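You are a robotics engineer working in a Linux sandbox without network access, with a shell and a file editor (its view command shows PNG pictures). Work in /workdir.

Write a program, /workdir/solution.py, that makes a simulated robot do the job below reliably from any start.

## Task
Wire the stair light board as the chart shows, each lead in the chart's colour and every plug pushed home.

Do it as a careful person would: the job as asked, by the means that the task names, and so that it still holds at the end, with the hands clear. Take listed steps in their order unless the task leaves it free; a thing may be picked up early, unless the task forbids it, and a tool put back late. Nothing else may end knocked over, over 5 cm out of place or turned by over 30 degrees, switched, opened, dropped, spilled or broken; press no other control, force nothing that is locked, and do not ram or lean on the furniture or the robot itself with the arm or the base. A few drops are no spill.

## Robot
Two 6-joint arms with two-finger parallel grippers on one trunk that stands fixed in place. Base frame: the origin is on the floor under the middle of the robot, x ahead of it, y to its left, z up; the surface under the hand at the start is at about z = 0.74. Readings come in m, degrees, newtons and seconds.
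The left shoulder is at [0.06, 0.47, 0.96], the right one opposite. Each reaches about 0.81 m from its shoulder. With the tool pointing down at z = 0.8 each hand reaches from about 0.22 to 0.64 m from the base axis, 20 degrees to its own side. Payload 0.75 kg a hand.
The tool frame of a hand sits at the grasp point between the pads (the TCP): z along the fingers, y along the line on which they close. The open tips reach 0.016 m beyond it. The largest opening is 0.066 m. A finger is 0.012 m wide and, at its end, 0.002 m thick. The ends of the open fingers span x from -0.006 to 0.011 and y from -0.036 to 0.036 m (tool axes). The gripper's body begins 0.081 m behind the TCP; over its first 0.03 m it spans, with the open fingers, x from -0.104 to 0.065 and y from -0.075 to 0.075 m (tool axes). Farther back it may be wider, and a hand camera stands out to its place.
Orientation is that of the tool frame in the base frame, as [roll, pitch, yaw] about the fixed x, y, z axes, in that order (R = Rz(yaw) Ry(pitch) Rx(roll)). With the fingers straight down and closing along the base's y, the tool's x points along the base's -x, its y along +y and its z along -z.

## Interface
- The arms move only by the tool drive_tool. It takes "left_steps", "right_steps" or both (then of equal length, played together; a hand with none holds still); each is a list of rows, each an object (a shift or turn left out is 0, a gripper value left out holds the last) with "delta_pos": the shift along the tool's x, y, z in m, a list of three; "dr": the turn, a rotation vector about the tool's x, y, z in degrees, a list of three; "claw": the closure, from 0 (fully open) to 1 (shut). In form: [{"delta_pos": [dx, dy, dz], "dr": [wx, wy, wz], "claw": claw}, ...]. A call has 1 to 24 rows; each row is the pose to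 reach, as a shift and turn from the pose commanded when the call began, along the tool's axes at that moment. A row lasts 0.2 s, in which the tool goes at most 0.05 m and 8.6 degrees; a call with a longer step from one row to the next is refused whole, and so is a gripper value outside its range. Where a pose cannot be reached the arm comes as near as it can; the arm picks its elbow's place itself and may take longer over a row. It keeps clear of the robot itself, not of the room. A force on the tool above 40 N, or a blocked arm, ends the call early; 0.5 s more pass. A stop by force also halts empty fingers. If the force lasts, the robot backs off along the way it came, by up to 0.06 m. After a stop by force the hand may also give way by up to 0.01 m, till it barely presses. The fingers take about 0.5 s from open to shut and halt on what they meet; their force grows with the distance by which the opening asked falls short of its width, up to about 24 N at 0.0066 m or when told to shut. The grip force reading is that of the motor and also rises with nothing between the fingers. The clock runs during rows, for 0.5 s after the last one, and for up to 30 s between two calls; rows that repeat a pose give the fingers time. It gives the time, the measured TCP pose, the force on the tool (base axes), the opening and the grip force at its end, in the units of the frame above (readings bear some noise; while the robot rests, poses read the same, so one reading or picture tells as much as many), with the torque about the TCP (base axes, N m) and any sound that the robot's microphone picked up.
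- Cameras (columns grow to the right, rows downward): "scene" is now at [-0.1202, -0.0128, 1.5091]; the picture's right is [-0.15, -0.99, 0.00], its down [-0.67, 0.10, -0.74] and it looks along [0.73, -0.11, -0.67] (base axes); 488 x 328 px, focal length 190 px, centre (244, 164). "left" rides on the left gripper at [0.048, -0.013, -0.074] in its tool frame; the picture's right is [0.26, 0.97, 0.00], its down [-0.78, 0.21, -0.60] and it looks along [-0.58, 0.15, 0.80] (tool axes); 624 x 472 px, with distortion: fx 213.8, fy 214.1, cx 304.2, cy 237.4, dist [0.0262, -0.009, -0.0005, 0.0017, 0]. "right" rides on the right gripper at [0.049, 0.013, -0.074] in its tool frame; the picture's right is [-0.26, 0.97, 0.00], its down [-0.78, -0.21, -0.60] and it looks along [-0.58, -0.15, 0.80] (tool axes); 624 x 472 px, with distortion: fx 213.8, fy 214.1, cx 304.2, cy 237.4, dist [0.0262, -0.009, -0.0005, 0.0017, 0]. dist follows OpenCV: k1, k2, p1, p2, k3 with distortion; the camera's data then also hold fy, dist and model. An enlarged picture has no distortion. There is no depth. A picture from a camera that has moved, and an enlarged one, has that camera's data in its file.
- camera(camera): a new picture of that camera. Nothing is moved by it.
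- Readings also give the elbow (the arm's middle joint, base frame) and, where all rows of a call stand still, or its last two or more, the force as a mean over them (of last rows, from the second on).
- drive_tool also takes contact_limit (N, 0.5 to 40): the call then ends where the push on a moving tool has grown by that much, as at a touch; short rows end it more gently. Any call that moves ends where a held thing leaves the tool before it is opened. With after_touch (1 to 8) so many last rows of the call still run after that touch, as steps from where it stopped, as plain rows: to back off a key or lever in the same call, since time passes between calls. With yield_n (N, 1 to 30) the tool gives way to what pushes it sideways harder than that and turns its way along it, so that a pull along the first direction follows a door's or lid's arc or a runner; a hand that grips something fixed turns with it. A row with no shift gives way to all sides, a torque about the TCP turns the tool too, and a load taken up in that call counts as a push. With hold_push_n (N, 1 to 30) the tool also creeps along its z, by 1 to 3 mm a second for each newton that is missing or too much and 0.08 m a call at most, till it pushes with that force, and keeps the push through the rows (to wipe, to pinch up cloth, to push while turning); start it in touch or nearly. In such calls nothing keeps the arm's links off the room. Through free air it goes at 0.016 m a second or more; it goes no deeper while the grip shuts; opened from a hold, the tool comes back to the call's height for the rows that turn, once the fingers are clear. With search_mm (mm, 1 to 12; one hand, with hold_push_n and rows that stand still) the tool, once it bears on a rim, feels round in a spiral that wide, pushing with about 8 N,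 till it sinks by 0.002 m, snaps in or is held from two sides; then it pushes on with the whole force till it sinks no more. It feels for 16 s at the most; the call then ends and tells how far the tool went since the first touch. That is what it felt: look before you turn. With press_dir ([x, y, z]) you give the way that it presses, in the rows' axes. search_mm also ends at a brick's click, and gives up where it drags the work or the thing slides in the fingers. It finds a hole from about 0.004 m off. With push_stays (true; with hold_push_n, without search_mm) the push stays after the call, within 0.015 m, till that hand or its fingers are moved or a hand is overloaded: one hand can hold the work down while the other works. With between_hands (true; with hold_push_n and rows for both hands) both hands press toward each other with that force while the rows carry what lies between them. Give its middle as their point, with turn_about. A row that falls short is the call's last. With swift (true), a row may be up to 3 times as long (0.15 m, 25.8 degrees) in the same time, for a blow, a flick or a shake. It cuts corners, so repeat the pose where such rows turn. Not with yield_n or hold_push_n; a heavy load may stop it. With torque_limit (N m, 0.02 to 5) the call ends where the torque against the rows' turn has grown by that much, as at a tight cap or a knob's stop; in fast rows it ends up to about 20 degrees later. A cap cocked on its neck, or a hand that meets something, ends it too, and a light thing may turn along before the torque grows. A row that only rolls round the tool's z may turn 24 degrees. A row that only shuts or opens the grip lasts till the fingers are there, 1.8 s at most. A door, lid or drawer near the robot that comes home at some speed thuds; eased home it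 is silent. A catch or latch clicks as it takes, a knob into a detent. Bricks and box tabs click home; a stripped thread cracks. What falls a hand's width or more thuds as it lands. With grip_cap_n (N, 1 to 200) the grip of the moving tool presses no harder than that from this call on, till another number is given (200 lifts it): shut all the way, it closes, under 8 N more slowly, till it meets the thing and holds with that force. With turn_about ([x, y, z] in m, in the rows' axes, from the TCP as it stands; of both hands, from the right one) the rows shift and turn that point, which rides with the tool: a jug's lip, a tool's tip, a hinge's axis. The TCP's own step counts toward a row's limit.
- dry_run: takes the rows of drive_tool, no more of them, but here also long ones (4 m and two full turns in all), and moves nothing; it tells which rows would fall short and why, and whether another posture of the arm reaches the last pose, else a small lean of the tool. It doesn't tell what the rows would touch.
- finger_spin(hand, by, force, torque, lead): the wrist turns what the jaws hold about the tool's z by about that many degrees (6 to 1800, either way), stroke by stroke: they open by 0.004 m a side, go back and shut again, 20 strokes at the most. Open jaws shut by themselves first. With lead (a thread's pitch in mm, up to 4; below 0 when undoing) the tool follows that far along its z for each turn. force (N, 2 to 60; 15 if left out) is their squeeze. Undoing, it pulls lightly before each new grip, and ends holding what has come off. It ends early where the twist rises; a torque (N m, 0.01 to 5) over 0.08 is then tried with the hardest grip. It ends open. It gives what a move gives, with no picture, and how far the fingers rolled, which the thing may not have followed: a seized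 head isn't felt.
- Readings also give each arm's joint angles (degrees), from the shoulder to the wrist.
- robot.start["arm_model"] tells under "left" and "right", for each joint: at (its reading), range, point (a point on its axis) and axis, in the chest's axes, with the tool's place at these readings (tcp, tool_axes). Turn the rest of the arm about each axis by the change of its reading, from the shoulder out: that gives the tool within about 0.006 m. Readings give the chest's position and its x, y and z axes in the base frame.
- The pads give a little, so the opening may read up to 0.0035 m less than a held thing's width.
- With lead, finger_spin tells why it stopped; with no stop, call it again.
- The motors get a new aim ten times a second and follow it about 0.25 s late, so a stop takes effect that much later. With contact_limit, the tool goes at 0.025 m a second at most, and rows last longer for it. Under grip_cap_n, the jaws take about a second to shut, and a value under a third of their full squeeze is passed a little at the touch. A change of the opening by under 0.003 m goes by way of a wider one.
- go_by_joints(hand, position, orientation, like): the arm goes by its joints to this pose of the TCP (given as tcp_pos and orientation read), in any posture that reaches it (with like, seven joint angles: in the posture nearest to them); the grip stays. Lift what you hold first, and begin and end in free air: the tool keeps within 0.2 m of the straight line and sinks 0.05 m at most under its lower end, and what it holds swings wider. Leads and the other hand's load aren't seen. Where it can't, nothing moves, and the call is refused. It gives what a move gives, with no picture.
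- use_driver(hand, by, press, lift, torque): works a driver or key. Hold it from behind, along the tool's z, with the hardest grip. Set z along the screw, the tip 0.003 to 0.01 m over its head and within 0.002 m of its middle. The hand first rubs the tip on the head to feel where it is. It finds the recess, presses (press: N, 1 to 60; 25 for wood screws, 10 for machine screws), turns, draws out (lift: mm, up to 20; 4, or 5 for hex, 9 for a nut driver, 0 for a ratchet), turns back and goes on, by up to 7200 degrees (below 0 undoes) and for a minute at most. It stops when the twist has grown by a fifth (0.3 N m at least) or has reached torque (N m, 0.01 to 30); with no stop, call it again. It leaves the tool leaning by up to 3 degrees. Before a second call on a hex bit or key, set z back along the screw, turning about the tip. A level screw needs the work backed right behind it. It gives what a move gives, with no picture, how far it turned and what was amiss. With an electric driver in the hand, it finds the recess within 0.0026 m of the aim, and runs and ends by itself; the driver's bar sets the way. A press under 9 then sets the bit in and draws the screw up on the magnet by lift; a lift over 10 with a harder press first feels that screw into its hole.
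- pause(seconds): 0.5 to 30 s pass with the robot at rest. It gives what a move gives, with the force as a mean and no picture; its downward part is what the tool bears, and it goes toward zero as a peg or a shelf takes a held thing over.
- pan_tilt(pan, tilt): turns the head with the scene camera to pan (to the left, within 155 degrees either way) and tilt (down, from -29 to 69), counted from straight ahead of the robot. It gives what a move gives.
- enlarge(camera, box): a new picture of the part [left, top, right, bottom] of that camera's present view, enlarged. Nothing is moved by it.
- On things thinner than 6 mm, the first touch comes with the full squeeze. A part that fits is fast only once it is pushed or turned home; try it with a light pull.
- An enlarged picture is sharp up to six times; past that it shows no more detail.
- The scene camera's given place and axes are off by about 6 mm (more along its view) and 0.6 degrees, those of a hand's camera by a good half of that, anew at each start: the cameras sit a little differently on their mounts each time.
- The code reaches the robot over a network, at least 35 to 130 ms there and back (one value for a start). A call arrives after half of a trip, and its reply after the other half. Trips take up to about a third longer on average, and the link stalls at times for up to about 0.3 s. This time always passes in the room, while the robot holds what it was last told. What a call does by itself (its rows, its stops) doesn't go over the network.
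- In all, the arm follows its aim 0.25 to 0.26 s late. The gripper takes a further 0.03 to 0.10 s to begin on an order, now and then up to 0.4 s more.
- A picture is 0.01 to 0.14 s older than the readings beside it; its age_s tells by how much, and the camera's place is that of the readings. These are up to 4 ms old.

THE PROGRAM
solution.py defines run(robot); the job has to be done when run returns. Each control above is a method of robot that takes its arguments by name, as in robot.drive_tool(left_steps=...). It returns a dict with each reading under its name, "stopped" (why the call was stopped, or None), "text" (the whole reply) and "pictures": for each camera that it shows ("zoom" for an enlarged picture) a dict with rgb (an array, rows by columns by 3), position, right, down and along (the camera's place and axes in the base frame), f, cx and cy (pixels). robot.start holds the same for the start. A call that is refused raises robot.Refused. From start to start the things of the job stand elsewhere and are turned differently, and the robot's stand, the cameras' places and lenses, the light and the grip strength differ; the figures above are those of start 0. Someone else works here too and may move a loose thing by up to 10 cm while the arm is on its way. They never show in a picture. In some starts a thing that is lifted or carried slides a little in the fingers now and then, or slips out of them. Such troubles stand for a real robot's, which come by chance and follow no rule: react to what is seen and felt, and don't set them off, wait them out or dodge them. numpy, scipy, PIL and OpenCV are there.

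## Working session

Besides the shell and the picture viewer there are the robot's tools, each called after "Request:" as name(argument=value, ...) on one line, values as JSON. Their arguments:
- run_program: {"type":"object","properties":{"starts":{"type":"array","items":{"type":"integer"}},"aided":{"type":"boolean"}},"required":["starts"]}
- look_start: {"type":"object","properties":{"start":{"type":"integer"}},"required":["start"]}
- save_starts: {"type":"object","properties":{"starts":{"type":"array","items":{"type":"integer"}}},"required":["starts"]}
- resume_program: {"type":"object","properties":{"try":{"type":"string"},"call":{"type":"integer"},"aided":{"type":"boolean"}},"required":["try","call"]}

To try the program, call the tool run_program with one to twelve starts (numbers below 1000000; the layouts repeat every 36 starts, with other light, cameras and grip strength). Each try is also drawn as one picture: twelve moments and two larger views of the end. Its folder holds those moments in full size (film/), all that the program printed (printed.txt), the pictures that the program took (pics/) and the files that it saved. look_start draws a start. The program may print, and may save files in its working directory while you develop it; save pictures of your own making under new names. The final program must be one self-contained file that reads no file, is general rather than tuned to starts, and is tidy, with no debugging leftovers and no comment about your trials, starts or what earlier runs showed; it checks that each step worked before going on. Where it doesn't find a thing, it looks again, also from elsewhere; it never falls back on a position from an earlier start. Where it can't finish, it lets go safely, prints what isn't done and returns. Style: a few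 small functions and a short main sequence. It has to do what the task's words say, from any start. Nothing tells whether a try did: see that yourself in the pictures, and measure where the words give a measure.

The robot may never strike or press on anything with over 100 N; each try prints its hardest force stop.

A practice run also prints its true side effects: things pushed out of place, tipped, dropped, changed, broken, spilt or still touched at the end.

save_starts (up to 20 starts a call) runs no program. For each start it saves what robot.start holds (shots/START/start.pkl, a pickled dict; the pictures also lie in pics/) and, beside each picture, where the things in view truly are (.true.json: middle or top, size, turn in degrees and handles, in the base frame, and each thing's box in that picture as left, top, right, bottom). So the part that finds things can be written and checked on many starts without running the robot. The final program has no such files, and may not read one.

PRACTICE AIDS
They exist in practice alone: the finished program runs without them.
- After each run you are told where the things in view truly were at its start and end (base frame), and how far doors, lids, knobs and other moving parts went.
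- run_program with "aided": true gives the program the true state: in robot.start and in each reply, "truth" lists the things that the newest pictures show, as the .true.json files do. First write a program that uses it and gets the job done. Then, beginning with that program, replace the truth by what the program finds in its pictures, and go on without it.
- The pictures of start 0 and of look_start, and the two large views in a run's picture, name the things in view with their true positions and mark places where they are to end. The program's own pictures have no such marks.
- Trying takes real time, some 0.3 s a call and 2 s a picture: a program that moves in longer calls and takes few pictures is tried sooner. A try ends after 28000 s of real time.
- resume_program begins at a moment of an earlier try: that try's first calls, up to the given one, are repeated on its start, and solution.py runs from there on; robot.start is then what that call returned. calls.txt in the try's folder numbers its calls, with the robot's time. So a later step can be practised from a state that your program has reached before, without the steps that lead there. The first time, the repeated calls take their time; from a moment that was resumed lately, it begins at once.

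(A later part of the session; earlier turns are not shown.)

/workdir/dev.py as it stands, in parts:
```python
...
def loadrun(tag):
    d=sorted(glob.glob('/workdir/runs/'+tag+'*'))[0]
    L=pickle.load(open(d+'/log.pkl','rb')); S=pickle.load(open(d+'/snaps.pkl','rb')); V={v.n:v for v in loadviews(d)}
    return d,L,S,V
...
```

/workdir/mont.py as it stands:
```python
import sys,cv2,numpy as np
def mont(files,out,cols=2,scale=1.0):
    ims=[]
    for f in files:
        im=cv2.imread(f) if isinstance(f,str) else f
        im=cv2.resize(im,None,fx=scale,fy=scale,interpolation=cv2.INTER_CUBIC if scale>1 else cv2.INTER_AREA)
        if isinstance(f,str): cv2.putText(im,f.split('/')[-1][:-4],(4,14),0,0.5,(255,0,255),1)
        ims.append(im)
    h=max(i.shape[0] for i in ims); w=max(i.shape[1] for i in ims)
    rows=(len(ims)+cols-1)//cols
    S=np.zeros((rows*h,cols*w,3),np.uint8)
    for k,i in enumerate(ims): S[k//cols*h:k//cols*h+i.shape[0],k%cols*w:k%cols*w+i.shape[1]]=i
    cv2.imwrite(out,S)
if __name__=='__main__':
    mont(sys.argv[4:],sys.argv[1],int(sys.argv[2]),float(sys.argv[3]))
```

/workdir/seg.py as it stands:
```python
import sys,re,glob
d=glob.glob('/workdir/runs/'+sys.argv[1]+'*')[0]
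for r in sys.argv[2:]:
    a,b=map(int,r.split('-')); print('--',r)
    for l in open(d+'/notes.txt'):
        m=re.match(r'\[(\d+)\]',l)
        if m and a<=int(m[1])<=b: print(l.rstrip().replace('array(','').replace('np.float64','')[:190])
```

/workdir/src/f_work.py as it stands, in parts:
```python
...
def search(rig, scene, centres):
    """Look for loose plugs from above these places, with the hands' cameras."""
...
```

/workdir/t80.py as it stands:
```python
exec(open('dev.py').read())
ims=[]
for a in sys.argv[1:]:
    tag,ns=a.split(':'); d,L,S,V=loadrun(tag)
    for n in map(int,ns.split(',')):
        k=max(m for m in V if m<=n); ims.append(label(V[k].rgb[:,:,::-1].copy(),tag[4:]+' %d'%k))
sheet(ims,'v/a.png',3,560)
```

```bash
cd /workdir; python3 - <<'E'
import re,glob,numpy as np
R=[]
for f in sorted(glob.glob('runs/0[34]*/notes.txt')):
    for l in open(f):
        m=re.search(r'\[(\d+)\] standing \[.*?\] (\S+) (\S+) gap (\S+)',l)
        if m: R.append((float(m[3]),float(m[2]),f[5:-10],l.strip()))
print(len(R)); print(np.histogram([r[0] for r in R],np.arange(0,1.11,.1))[0])
for r in sorted(R)[:22]: print(r[2],r[3][:130])
print('rim')
for r in sorted(R,key=lambda r:r[1])[:10]: print(r[2],r[3][:130])
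E
```

```text
859
[  5   1   3   1   0   8  61  89 200 490   1]
030_start21 [284] standing [-3.6 -2.5] 0.13 0.04 gap 3.5 TRUE d[-133.  -50.    4.] z0.789 tilt 0/0
041_start320 [364] standing [ 0.4 -0.6] 0.55 0.07 gap 0.4 TRUE d[-9. -7.  6.] z0.782 tilt 90/1
041_start320 [317] standing [ 0.1 -0.5] 0.52 0.09 gap -4.8 TRUE d[-7. -6.  1.] z0.782 tilt 90/5
041_start320 [328] standing [ 0.8 -0.1] 0.52 0.09 gap -10.5 TRUE d[-6. -6. -5.] z0.782 tilt 90/3
041_start320 [340] standing [ 0.8 -0.1] 0.52 0.09 gap 11.0 TRUE d[-8. -6. 16.] z0.782 tilt 90/1
041_start320 [352] standing [0.2 0.2] 0.55 0.12 gap -0.8 TRUE d[-8. -6.  5.] z0.782 tilt 90/1
041_start320 [375] standing [ 0.3 -0.9] 0.4 0.2 gap 2.1 TRUE d[-7. -7.  7.] z0.782 tilt 90/5
038_start207 [130] standing [-0.3 -1.7] 0.45 0.25 gap 0.1 TRUE d[ 4. -5.  0.] z0.789 tilt 0/1
036_start88 [262] standing [ 0.9 -2.1] 0.23 0.3 gap -0.1 TRUE d[  4. -45.   2.] z0.789 tilt 0/1
030_start18 [291] standing [ 0.3 -0.4] 0.22 0.32 gap 2.0 TRUE d[   2. -113.   -0.] z0.789 tilt 0/4
033_start56 [532] standing [ 0.6 -1.2] 0.47 0.52 gap -0.7 TRUE d[ -5. -44.  -2.] z0.789 tilt 1/3
033_start56 [521] standing [0.4 2. ] 0.48 0.52 gap 1.9 TRUE d[ -5. -44.   0.] z0.789 tilt 1/2
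038_start160 [254] standing [ 0.7 -1.1] 0.73 0.53 gap -0.2 TRUE d[   7. -115.    1.] z0.789 tilt 0/2
037_start135 [215] standing [-0.   0.2] 0.75 0.53 gap 0.4 TRUE d[  1. -49.   0.] z0.789 tilt 0/0
034_start63 [131] standing [ 0.  -0.3] 0.75 0.54 gap -0.0 TRUE d[-13. 126.  43.] z0.746 tilt 90/2
034_start63 [89] standing [0.1 0. ] 0.73 0.55 gap 0.2 TRUE d[-12. 199.  43.] z0.746 tilt 90/0
038_start160 [240] standing [-0.4 -0.9] 0.73 0.56 gap 3.7 TRUE d[   7. -115.    4.] z0.789 tilt 0/2
037_start128 [221] standing [-0.4 -0.3] 0.65 0.58 gap 6.5 TRUE d[-6.  3. -2.] z0.795 tilt 2/2
041_start322 [257] standing [ 0.2 -0.3] 0.73 0.61 gap 0.0 TRUE d[-129.  -39.   -2.] z0.789 tilt 0/3
030_start24 [566] standing [-0.   0.2] 0.58 0.62 gap -0.2 TRUE d[-2. -2. -2.] z0.789 tilt 0/0
037_start128 [232] standing [0.1 0. ] 0.63 0.62 gap 7.3 TRUE d[-5.  2. -1.] z0.795 tilt 2/2
034_start43 [441] standing [-0.1  0.3] 0.73 0.62 gap -0.1 TRUE d[  -9. -116.    0.] z0.789 tilt 0/4
rim
030_start23 [434] standing [ 0.3 -3.8] 0.12 0.7 gap -0.2 TRUE d[ 4. -5. -1.] z0.789 tilt 1/4
030_start21 [284] standing [-3.6 -2.5] 0.13 0.04 gap 3.5 TRUE d[-133.  -50.    4.] z0.789 tilt 0/0
030_start18 [291] standing [ 0.3 -0.4] 0.22 0.32 gap 2.0 TRUE d[   2. -113.   -0.] z0.789 tilt 0/4
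036_start88 [262] standing [ 0.9 -2.1] 0.23 0.3 gap -0.1 TRUE d[  4. -45.   2.] z0.789 tilt 0/1
038_start78 [171] standing [0.  0.3] 0.3 0.77 gap -0.0 TRUE d[ 3. -2. -1.] z0.789 tilt 1/2
040_start302 [279] standing [-0.5 -0.3] 0.35 0.79 gap 0.4 TRUE d[ 2. -1.  1.] z0.789 tilt 1/2
031_start23 [378] standing [-0.2 -0.1] 0.38 0.82 gap 0.0 TRUE d[ 3. -4. -1.] z0.789 tilt 1/1
041_start320 [375] standing [ 0.3 -0.9] 0.4 0.2 gap 2.1 TRUE d[-7. -7.  7.] z0.782 tilt 90/5
034_start41 [303] standing [-1.   0.4] 0.42 0.91 gap 0.2 TRUE d[-2.  1. -3.] z0.789 tilt 0/1
034_start71 [253] standing [-0.6 -0.5] 0.43 0.85 gap -0.0 TRUE d[-0.  4.  0.] z0.788 tilt 0/0
```

```bash
cd /workdir; cat > t83.py <<'E'
exec(open('dev.py').read())
d,L,S,V=loadrun(sys.argv[1]); a,b=map(int,sys.argv[2].split('-'))
last=None
for n in range(a,b+1):
    r=L[n-1][2]
    T=[(t['name'],np.round(t['centre'],3).tolist()) for t in r.get('truth') or [] if sys.argv[3] in t['name']]
    if T and T!=last: print(n,L[n-1][0],r.get('time_s'),T)
    last=T or last
E
python3 t83.py 041_start320 1-185 blue | cut -c1-200; grep -n -E "TROUBLE|PLAN|BAR" runs/041_start316/notes.txt | cut -c1-120
```

```text
1 go_by_joints 2.2 [('blue lead', [0.371, -0.296, 0.744])]
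58 drive_tool 84.7 [('blue lead', [0.371, -0.295, 0.744])]
59 drive_tool 90.1 [('blue lead', [0.291, -0.292, 0.752])]
60 drive_tool 91.1 [('blue lead', [0.276, -0.303, 0.753])]
61 pause 96.1 [('blue lead', [0.25, -0.392, 0.752])]
62 drive_tool 100.6 [('blue lead', [0.309, -0.45, 0.753])]
63 drive_tool 101.4 [('blue lead', [0.323, -0.453, 0.753])]
64 enlarge None [('blue lead', [0.329, -0.453, 0.753])]
65 enlarge None [('blue lead', [0.337, -0.453, 0.753])]
66 drive_tool 103.5 [('blue lead', [0.363, -0.448, 0.753])]
67 drive_tool 104.5 [('blue lead', [0.38, -0.44, 0.753])]
68 drive_tool 105.7 [('blue lead', [0.397, -0.426, 0.753])]
69 drive_tool 106.5 [('blue lead', [0.406, -0.414, 0.753])]
70 drive_tool 107.3 [('blue lead', [0.413, -0.401, 0.753])]
71 drive_tool 108.5 [('blue lead', [0.42, -0.376, 0.753])]
72 drive_tool 109.3 [('blue lead', [0.42, -0.362, 0.753])]
73 drive_tool 110.6 [('blue lead', [0.415, -0.339, 0.753])]
74 drive_tool 111.4 [('blue lead', [0.408, -0.324, 0.753])]
75 drive_tool 112.6 [('blue lead', [0.393, -0.304, 0.753])]
76 enlarge None [('blue lead', [0.387, -0.3, 0.753])]
77 enlarge None [('blue lead', [0.381, -0.295, 0.753])]
78 drive_tool 115.2 [('blue lead', [0.349, -0.283, 0.753])]
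79 drive_tool 116.0 [('blue lead', [0.334, -0.281, 0.753])]
80 drive_tool 116.8 [('blue lead', [0.319, -0.282, 0.753])]
81 drive_tool 117.7 [('blue lead', [0.303, -0.287, 0.753])]
82 drive_tool 118.6 [('blue lead', [0.288, -0.295, 0.753])]
83 drive_tool 119.6 [('blue lead', [0.272, -0.307, 0.753])]
84 drive_tool 120.8 [('blue lead', [0.258, -0.325, 0.753])]
85 enlarge None [('blue lead', [0.255, -0.331, 0.753])]
86 drive_tool 123.0 [('blue lead', [0.248, -0.364, 0.753])]
87 go_by_joints 125.3 [('blue lead', [0.258, -0.409, 0.753])]
88 enlarge None [('blue lead', [0.258, -0.41, 0.753])]
89 enlarge None [('blue lead', [0.259, -0.411, 0.753])]
90 enlarge None [('blue lead', [0.259, -0.412, 0.753])]
91 enlarge None [('blue lead', [0.268, -0.424, 0.753])]
92 enlarge None [('blue lead', [0.273, -0.428, 0.753])]
93 enlarge None [('blue lead', [0.277, -0.432, 0.753])]
94 drive_tool 128.3 [('blue lead', [0.299, -0.446, 0.753])]
95 drive_tool 133.3 [('blue lead', [0.39, -0.433, 0.753])]
96 enlarge None [('blue lead', [0.395, -0.428, 0.753])]
97 drive_tool 134.8 [('blue lead', [0.407, -0.412, 0.753])]
98 drive_tool 135.8 [('blue lead', [0.415, -0.395, 0.753])]
99 drive_tool 136.7 [('blue lead', [0.419, -0.377, 0.753])]
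100 drive_tool 141.0 [('blue lead', [0.392, -0.304, 0.753])]
101 drive_tool 141.7 [('blue lead', [0.38, -0.294, 0.753])]
102 enlarge None [('blue lead', [0.374, -0.291, 0.753])]
103 enlarge None [('blue lead', [0.367, -0.288, 0.753])]
104 drive_tool 143.9 [('blue lead', [0.342, -0.282, 0.753])]
105 drive_tool 144.6 [('blue lead', [0.327, -0.281, 0.753])]
106 drive_tool 145.4 [('blue lead', [0.312, -0.284, 0.753])]
107 drive_tool 146.2 [('blue lead', [0.298, -0.289, 0.753])]
108 drive_tool 147.5 [('blue lead', [0.278, -0.301, 0.753])]
109 drive_tool 148.8 [('blue lead', [0.261, -0.321, 0.753])]
110 drive_tool 149.6 [('blue lead', [0.254, -0.334, 0.753])]
111 drive_tool 150.4 [('blue lead', [0.249, -0.348, 0.753])]
112 drive_tool 151.2 [('blue lead', [0.247, -0.365, 0.753])]
113 drive_tool 152.0 [('blue lead', [0.248, -0.378, 0.753])]
114 enlarge None [('blue lead', [0.249, -0.386, 0.753])]
115 enlarge None [('blue lead', [0.251, -0.394, 0.753])]
116 drive_tool 154.6 [('blue lead', [0.268, -0.424, 0.753])]
117 drive_tool 155.4 [('blue lead', [0.279, -0.434, 0.753])]
118 drive_tool 156.1 [('blue lead', [0.29, -0.441, 0.753])]
119 drive_tool 156.9 [('blue lead', [0.304, -0.448, 0.753])]
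120 drive_tool 157.9 [('blue lead', [0.322, -0.453, 0.753])]
121 drive_tool 158.8 [('blue lead', [0.341, -0.453, 0.753])]
122 drive_tool 160.0 [('blue lead', [0.362, -0.448, 0.753])]
123 enlarge None [('blue lead', [0.368, -0.446, 0.753])]
124 drive_tool 162.3 [('blue lead', [0.398, -0.424, 0.753])]
125 go_by_joints 164.6 [('blue lead', [0.417, -0.386, 0.753])]
126 enlarge None [('blue lead', [0.418, -0.384, 0.753])]
127 enlarge None [('blue lead', [0.418, -0.383, 0.753])]
128 enlarge None [('blue lead', [0.418, -0.382, 0.753])]
129 enlarge None [('blue lead', [0.42, -0.368, 0.753])]
130 enlarge None [('blue lead', [0.42, -0.361, 0.753])]
131 enlarge None [('blue lead', [0.419, -0.354, 0.753])]
132 drive_tool 169.6 [('blue lead', [0.387, -0.299, 0.753])]
133 drive_tool 175.1 [('blue lead', [0.288, -0.294, 0.753])]
134 drive_tool 176.0 [('blue lead', [0.274, -0.305, 0.753])]
135 enlarge None [('blue lead', [0.27, -0.31, 0.753])]
136 drive_tool 179.8 [('blue lead', [0.247, -0.37, 0.753])]
137 enlarge None [('blue lead', [0.248, -0.377, 0.753])]
138 drive_tool 182.0 [('blue lead', [0.258, -0.409, 0.753])]
139 go_by_joints 184.5 [('blue lead', [0.292, -0.443, 0.753])]
140 enlarge None [('blue lead', [0.293, -0.443, 0.753])]
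141 enlarge None [('blue lead', [0.294, -0.444, 0.753])]
142 enlarge None [('blue lead', [0.295, -0.444, 0.753])]
143 enlarge None [('blue lead', [0.316, -0.452, 0.753])]
144 enlarge None [('blue lead', [0.323, -0.453, 0.753])]
145 enlarge None [('blue lead', [0.33, -0.454, 0.753])]
146 drive_tool 191.2 [('blue lead', [0.406, -0.414, 0.753])]
147 drive_tool 196.7 [('blue lead', [0.403, -0.316, 0.753])]
148 drive_tool 199.6 [('blue lead', [0.359, -0.285, 0.753])]
149 enlarge None [('blue lead', [0.352, -0.283, 0.753])]
150 drive_tool 203.2 [('blue lead', [0.292, -0.292, 0.753])]
151 enlarge None [('blue lead', [0.286, -0.295, 0.753])]
152 drive_tool 205.5 [('blue lead', [0.26, -0.323, 0.753])]
153 go_by_joints 208.7 [('blue lead', [0.248, -0.382, 0.753])]
154 enlarge None [('blue lead', [0.249, -0.384, 0.753])]
155 enlarge None [('blue lead', [0.249, -0.385, 0.753])]
156 enlarge None [('blue lead', [0.249, -0.386, 0.753])]
157 enlarge None [('blue lead', [0.257, -0.406, 0.753])]
158 enlarge None [('blue lead', [0.26, -0.413, 0.753])]
159 enlarge None [('blue lead', [0.264, -0.419, 0.753])]
160 drive_tool 215.9 [('blue lead', [0.35, -0.452, 0.753])]
161 drive_tool 221.3 [('blue lead', [0.418, -0.383, 0.753])]
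162 enlarge None [('blue lead', [0.419, -0.376, 0.753])]
163 drive_tool 224.8 [('blue lead', [0.405, -0.318, 0.753])]
164 enlarge None [('blue lead', [0.4, -0.313, 0.753])]
165 drive_tool 226.9 [('blue lead', [0.379, -0.293, 0.749])]
167 drive_tool 228.4 [('blue lead', [0.378, -0.292, 0.749])]
168 drive_tool 229.4 [('blue lead', [0.376, -0.286, 0.743])]
184 drive_tool 278.2 [('blue lead', [0.357, 0.023, 1.063])]
185 drive_tool 279.0 [('blue lead', [0.358, 0.045, 1.064])]
4:[51] PLAN 3.7 right [ 0.481 -0.245  0.746] th70 g0 (0.6) -> upstairs 1 b50 sw15 (2.6) L[-20.   7.]
30:[93] PLAN 3.5 left [0.5   0.068 0.782] th90 g8 (1.4) -> downstairs 1 b55 sw0 (0.7)
56:[136] PLAN 3.2 left [0.418 0.316 0.746] th70 g0 (0.4) -> downstairs 2 b55 sw-15 (2.6) L[ 12. -47.]
82:[176] PLAN 3.9 right [0.429 0.008 0.782] th90 g8 (1.8) -> upstairs 2 b55 sw15 (0.7)
105:[213] PLAN 3.1 right [ 0.579 -0.386  0.746] th80 g0 (0.6) -> lamp N b55 sw0 (1.8) L[-17. -63.]
133:[259] PLAN 1.4 left [0.382 0.095 0.746] th80 g0 (0.3) -> supply N b55 sw0 (0.4)
136:[264] TROUBLE the blue plug is not where it was seen
140:[272] PLAN 2.4 left [0.382 0.094 0.746] th90 g0 (0.6) -> supply N b55 sw0 (0.4)
143:[277] TROUBLE the blue plug is not where it was seen
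147:[285] PLAN 2.1 left [0.37  0.09  0.746] th70 g0 (1.4) -> supply N b55 sw0 (0.4)
150:[290] BAR THE WAY
151:[295] TROUBLE the blue plug is not where it was seen
193:[352] PLAN 2.2 left [0.466 0.111 0.782] th80 g8 (1.1) -> supply N b55 sw0 (0.4)
218:[394] PLAN 3.0 left [0.369 0.398 0.746] th70 g0 (0.3) -> supply L b50 sw15 (2.2) L[-119.  -26.]
246:[435] PLAN 1.6 left [0.494 0.152 0.782] th80 g0 (0.3) -> fuse IN b55 sw0 (0.5)
271:[478] PLAN 4.3 right [ 0.394 -0.304  0.746] th70 g0 (0.4) -> lamp L b55 sw-15 (3.7) L[252.   8.]
297:[520] PLAN 5.3 right [ 0.516 -0.198  0.746] th90 g8 (1.2) -> upstairs COM b55 sw45 (2.2)
324:[562] PLAN 3.7 left [0.449 0.273 0.746] th70 g0 (0.4) -> downstairs COM b50 sw0 (2.9) L[-242.   47.]
352:[605] PLAN 2.8 left [0.538 0.273 0.746] th100 g0 (0.1) -> fuse OUT b55 sw0 (0.4)
```

```bash
cd /workdir; python3 seg.py 041_start316 259-305 | cut -c1-160;  python3 t80.py 041_start316:257,262,264,275,277,288
```

```text
-- 259-305
[259] snap 7 loose 5 standing 5 home t 332.3
[259] LANDED ([-62.8, -96.4, -29.8]), (160.8), (-129.0))
[259] PLAN 1.4 left [0.382 0.095 0.746] th80 g0 (0.3) -> supply N b55 sw0 (0.4)
[262] locate [0. 0. 0.] [-0.81  0.59 -0.  ] 0.0 TRUE d[ 24.   5. -36.] z0.782 tilt 90/90
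[264] locate [0. 0. 0.] [-0.81  0.59 -0.  ] 0.0 TRUE d[-141.    0.  -43.] z0.789 tilt 0/90
[264] TROUBLE the blue plug is not where it was seen
[269] board 0.88 0.0
[272] snap 7 loose 5 standing 5 home t 348.7
[272] LANDED ([-62.6, -96.2, -29.8]), (160.7), (-129.0))
[272] PLAN 2.4 left [0.382 0.094 0.746] th90 g0 (0.6) -> supply N b55 sw0 (0.4)
[275] locate [0. 0. 0.] [-0.81  0.59 -0.  ] 0.0 TRUE d[ 32.  10. -32.] z0.778 tilt 69/90
[277] locate [0. 0. 0.] [-0.81  0.59 -0.  ] 0.0 TRUE d[-141.   -0.  -43.] z0.789 tilt 0/90
[277] TROUBLE the blue plug is not where it was seen
[282] board 0.89 0.0
[285] snap 7 loose 5 standing 5 home t 364.6
[285] LANDED ([ -59. , -109. ,  -29.8]), (158.2), (-113.0))
[285] PLAN 2.1 left [0.37  0.09  0.746] th70 g0 (1.4) -> supply N b55 sw0 (0.4)
[288] locate [-17.4   1.4   9.7] [ 0.13  0.02 -0.99] 0.15 TRUE d[-168.   -4.  -36.] z0.789 tilt 0/8
[290] locate [0. 0. 0.] [-0.93  0.36 -0.  ] 0.0 TRUE d[-154.   -5.  -43.] z0.789 tilt 0/90
[290] BAR THE WAY
[295] TROUBLE the blue plug is not where it was seen
[300] board 0.9 0.0
[303] snap 7 loose 5 standing 5 home t 411.7
[303] LANDED ([ -49.1, -132.6,  -29.8]), (153.8), (-106.0))
[303] LAY AGAIN 3.1 right [ 0.398 -0.063  0.791] th30 g90 (0.3) -> lamp N b30 sw0 (2.8) L[ -2. -26.]
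```

View /workdir/v/a.png

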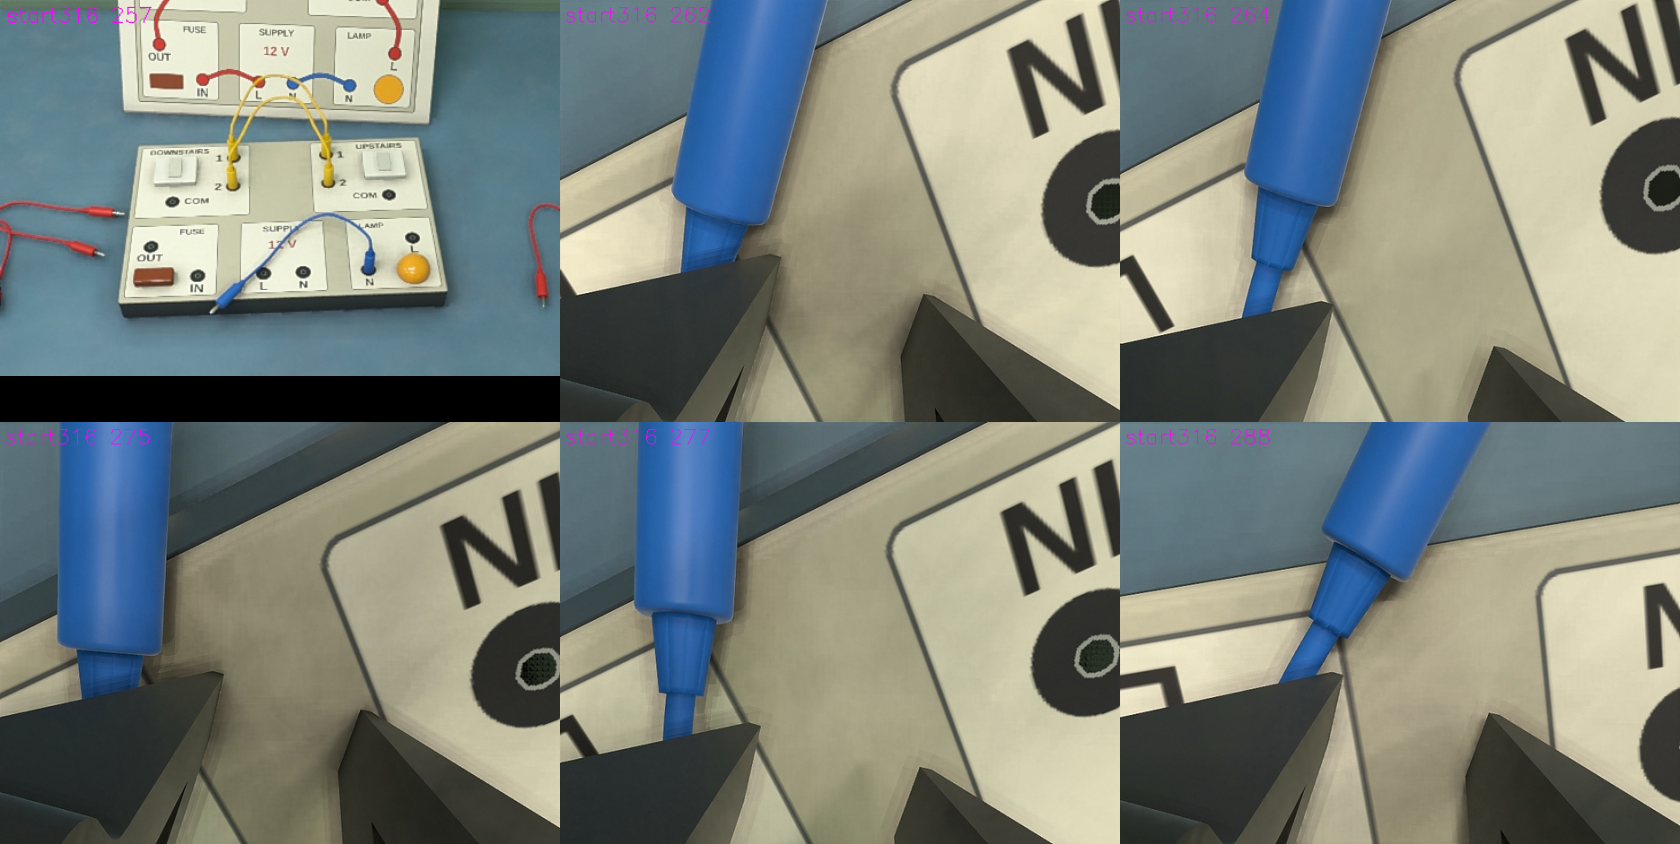

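```bash
cd /workdir; python3 - <<'E'
import re,glob,numpy as np,collections
C=collections.Counter()
for f in sorted(glob.glob('runs/03[4-9]*/notes.txt')+glob.glob('runs/04*/notes.txt')):
    landed=None
    for l in open(f):
        if 'snap ' in l and 'loose' in l: landed=None
        m=re.search(r'LANDED \(array\(\[\s*(\S+?)\s*,\s*(\S+?)\s*,\s*(\S+?)\s*\]',l)
        if m:
            landed=[float(x) for x in m.groups()]; first=True
        m=re.search(r'locate \[(.*?)\] \[(.*?)\] (\S+)',l)
        if m and landed and first:
            first=False
            d=np.array(m[1].split(),float)
            if landed[2]<0 and (abs(d[2])>6 or float(m[3])<0.55 or (abs(landed[0])<180 and abs(landed[1])<120)): print(f[5:-10],landed,l.strip()[:110])
        if 'TROUBLE' in l and l[0]=='[':
            C[re.sub('red|blue|yellow|left|right','X',l.split('TROUBLE')[1].strip())[:40]]+=1
print(C)
E
```

```text
034_start36 [-223.7, 48.3, -30.2] [523] locate [-4.9 -2.3  2.1] [ 0.36 -0.93 -0.06] 0.44 TRUE d[ 2. -8. -4.] z0.752 tilt 65/86
034_start36 [-223.7, 48.2, -30.2] [534] locate [-6.7 -1.1  7. ] [-0.21  0.88 -0.43] 0.72 TRUE d[-1. -3. -0.] z0.752 tilt 65/64
034_start52 [246.0, 102.7, -31.4] [512] locate [-5.1  2.1  7.9] [ 0.11 -0.92 -0.38] 0.75 TRUE d[1. 4. 2.] z0.751 tilt 67/68
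034_start55 [-232.8, 62.1, -30.9] [465] locate [-5.3 -2.3  7.3] [-0.17  0.9  -0.4 ] 0.76 TRUE d[-5. -1.  1.] z0.751 tilt 67/66
034_start55 [224.9, 89.8, -30.9] [545] locate [-6.6  1.   9.8] [ 0.12 -0.89 -0.44] 0.72 TRUE d[-5. -0.  2.] z0.753 tilt 63/64
034_start63 [245.4, 111.5, -30.5] [472] locate [-6.5  1.4  6.1] [ 0.15 -0.91 -0.38] 0.74 TRUE d[ 0. -5.  0.] z0.751 tilt 67/68
038_start155 [219.6, 98.9, -30.1] [733] locate [-7.6  0.9  8. ] [ 0.   -0.86 -0.52] 0.83 TRUE d[-3.  1. -1.] z0.754 tilt 59/59
038_start160 [245.1, 103.7, -32.2] [567] locate [-4.9  3.5  8.6] [ 0.01 -0.92 -0.39] 0.74 TRUE d[2. 3. 2.] z0.752 tilt 67/67
038_start163 [-233.6, 68.2, -30.8] [611] locate [-5.7 -2.6  6.7] [-0.17  0.89 -0.42] 0.74 TRUE d[-5.  1. -0.] z0.752 tilt 66/65
038_start73 [-233.7, 37.5, -30.7] [485] locate [-4.4 -2.   6.7] [-0.13  0.93 -0.33] 0.81 TRUE d[3. 0. 2.] z0.750 tilt 70/71
038_start74 [-231.2, 23.8, -31.7] [476] locate [-4.7  6.5  7.5] [-0.26 -0.97  0.02] 0.24 TRUE d[ 4.  3. -0.] z0.754 tilt 61/91
038_start74 [-231.2, 23.8, -31.7] [487] locate [-8.  -3.8 11.6] [ 0.32  0.81 -0.49] 0.63 TRUE d[ 2. -2.  2.] z0.754 tilt 61/61
038_start74 [219.2, 73.7, -31.7] [572] locate [-3.8  0.3  6.9] [-0.63 -0.61 -0.48] 0.21 TRUE d[ 2. -3. -1.] z0.753 tilt 63/61
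038_start74 [219.3, 73.7, -31.7] [583] locate [-7.9  1.3 10.3] [-0.33 -0.82 -0.46] 0.74 TRUE d[-2. -2.  2.] z0.753 tilt 63/63
038_start76 [236.0, 61.2, -31.4] [469] locate [-6.2  1.9  7.9] [-0.17 -0.91 -0.38] 0.75 TRUE d[-4.  3.  2.] z0.751 tilt 68/67
038_start78 [222.6, 100.2, -29.9] [455] locate [-8.2  1.7  9.1] [ 0.   -0.88 -0.48] 0.79 TRUE d[ 2. -2. -0.] z0.754 tilt 61/61
038_start84 [-24.9, -142.7, -29.8] [321] locate [-8.7 -0.1 11.8] [-0.8   0.25 -0.55] 0.91 TRUE d[-201.  -14.  -33.] z0.789 tilt 0/57
038_start84 [225.8, 74.3, -29.8] [566] locate [-6.   0.9  6.1] [-0.37 -0.83 -0.41] 0.8 TRUE d[-4. -4. -1.] z0.752 tilt 66/66
038_start86 [227.8, 90.4, -31.4] [614] locate [-7.   2.5 10.3] [ 0.04 -0.89 -0.45] 0.73 TRUE d[ 2. -0.  2.] z0.753 tilt 63/64
040_start163 [-235.5, 66.9, -31.0] [471] locate [-5.7 -2.8  6.8] [-0.16  0.9  -0.41] 0.78 TRUE d[-5.  0. -0.] z0.752 tilt 67/66
040_start163 [220.4, 101.1, -31.0] [558] locate [-7.4  1.1 11. ] [-0.14 -0.89 -0.42] 0.71 TRUE d[-3.  0.  3.] z0.753 tilt 62/65
040_start302 [226.6, 92.3, -31.1] [489] locate [-6.6  2.8  9.5] [0.11 0.99 0.06] 0.47 TRUE d[2. 6. 3.] z0.753 tilt 63/93
040_start302 [226.5, 92.4, -31.1] [500] locate [-7.   2.1 10.8] [ 0.03 -0.89 -0.46] 0.73 TRUE d[1. 0. 3.] z0.753 tilt 63/62
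040_start302 [-223.0, 44.3, -31.1] [590] locate [-7.7 -1.5  9.2] [-0.17  0.88 -0.44] 0.75 TRUE d[4. 1. 1.] z0.753 tilt 64/64
040_start304 [-226.7, 75.3, -31.9] [519] locate [-2.3  0.6  4.5] [-0.69  0.67 -0.28] 0.19 TRUE d[ 1.  4. -1.] z0.751 tilt 67/74
040_start304 [-226.7, 75.2, -31.9] [530] locate [-6.  -0.6  7.6] [-0.36  0.86 -0.37] 0.88 TRUE d[-2.  3.  2.] z0.751 tilt 67/68
040_start304 [245.1, 101.8, -31.9] [620] locate [-5.6  3.   8.4] [ 0.07 -0.91 -0.41] 0.77 TRUE d[0. 3. 1.] z0.752 tilt 67/66
040_start305 [225.0, 47.6, -30.4] [596] locate [-6.9 -0.4  7.9] [-0.22 -0.9  -0.39] 0.78 TRUE d[ 3. -0.  2.] z0.751 tilt 67/67
041_start301 [-221.2, 35.5, -29.0] [518] locate [-8.7 -1.   7. ] [-0.03  0.86 -0.51] 0.75 TRUE d[-9.  2. -2.] z0.754 tilt 60/59
041_start314 [-235.0, 27.7, -30.6] [666] locate [-5.7 -0.2  6.3] [-0.15  0.91 -0.38] 0.82 TRUE d[11. -7.  1.] z0.750 tilt 69/68
041_start315 [-239.3, 115.8, -30.2] [438] locate [-3.4 -2.2  6.8] [ 0.05  0.99 -0.1 ] 0.6 TRUE d[ 4. -4.  1.] z0.752 tilt 66/84
041_start316 [-62.8, -96.4, -29.8] [262] locate [0. 0. 0.] [-0.81  0.59 -0.  ] 0.0 TRUE d[ 24.   5. -36.] z0.782 tilt 90/90
041_start316 [-62.6, -96.2, -29.8] [275] locate [0. 0. 0.] [-0.81  0.59 -0.  ] 0.0 TRUE d[ 32.  10. -32.] z0.778 tilt 69/90
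041_start316 [-59.0, -109.0, -29.8] [288] locate [-17.4   1.4   9.7] [ 0.13  0.02 -0.99] 0.15 TRUE d[-168.   -4.  -36.] z0.789 tilt 0/8
041_start321 [27.8, -145.3, -30.1] [389] locate [-1.7  6.7 10.8] [-0.83 -0.05 -0.56] 0.72 TRUE d[-1. -2. -1.] z0.756 tilt 56/56
041_start322 [0.5, -166.6, -28.8] [463] locate [-6.6 -1.3  8.8] [-0.87 -0.02 -0.49] 0.98 TRUE d[-1.  2. -0.] z0.754 tilt 61/61
Counter({'the X plug is not where it was seen': 13, 'the X plug has slipped in the fingers': 8, 'the fingers did not get round the plug': 7, 'the X plug was not made out in its socke': 6, 'the plug in upstairs 1 did not go home': 4, 'the X plug did not go into supply N': 3, 'the X hand fell short of its aim': 2, 'the X plug did not go into lamp N': 1, 'the plug in supply N did not go home': 1, 'the X plug was not made out over its soc': 1, 'the X plug did not go into fuse IN': 1})
```

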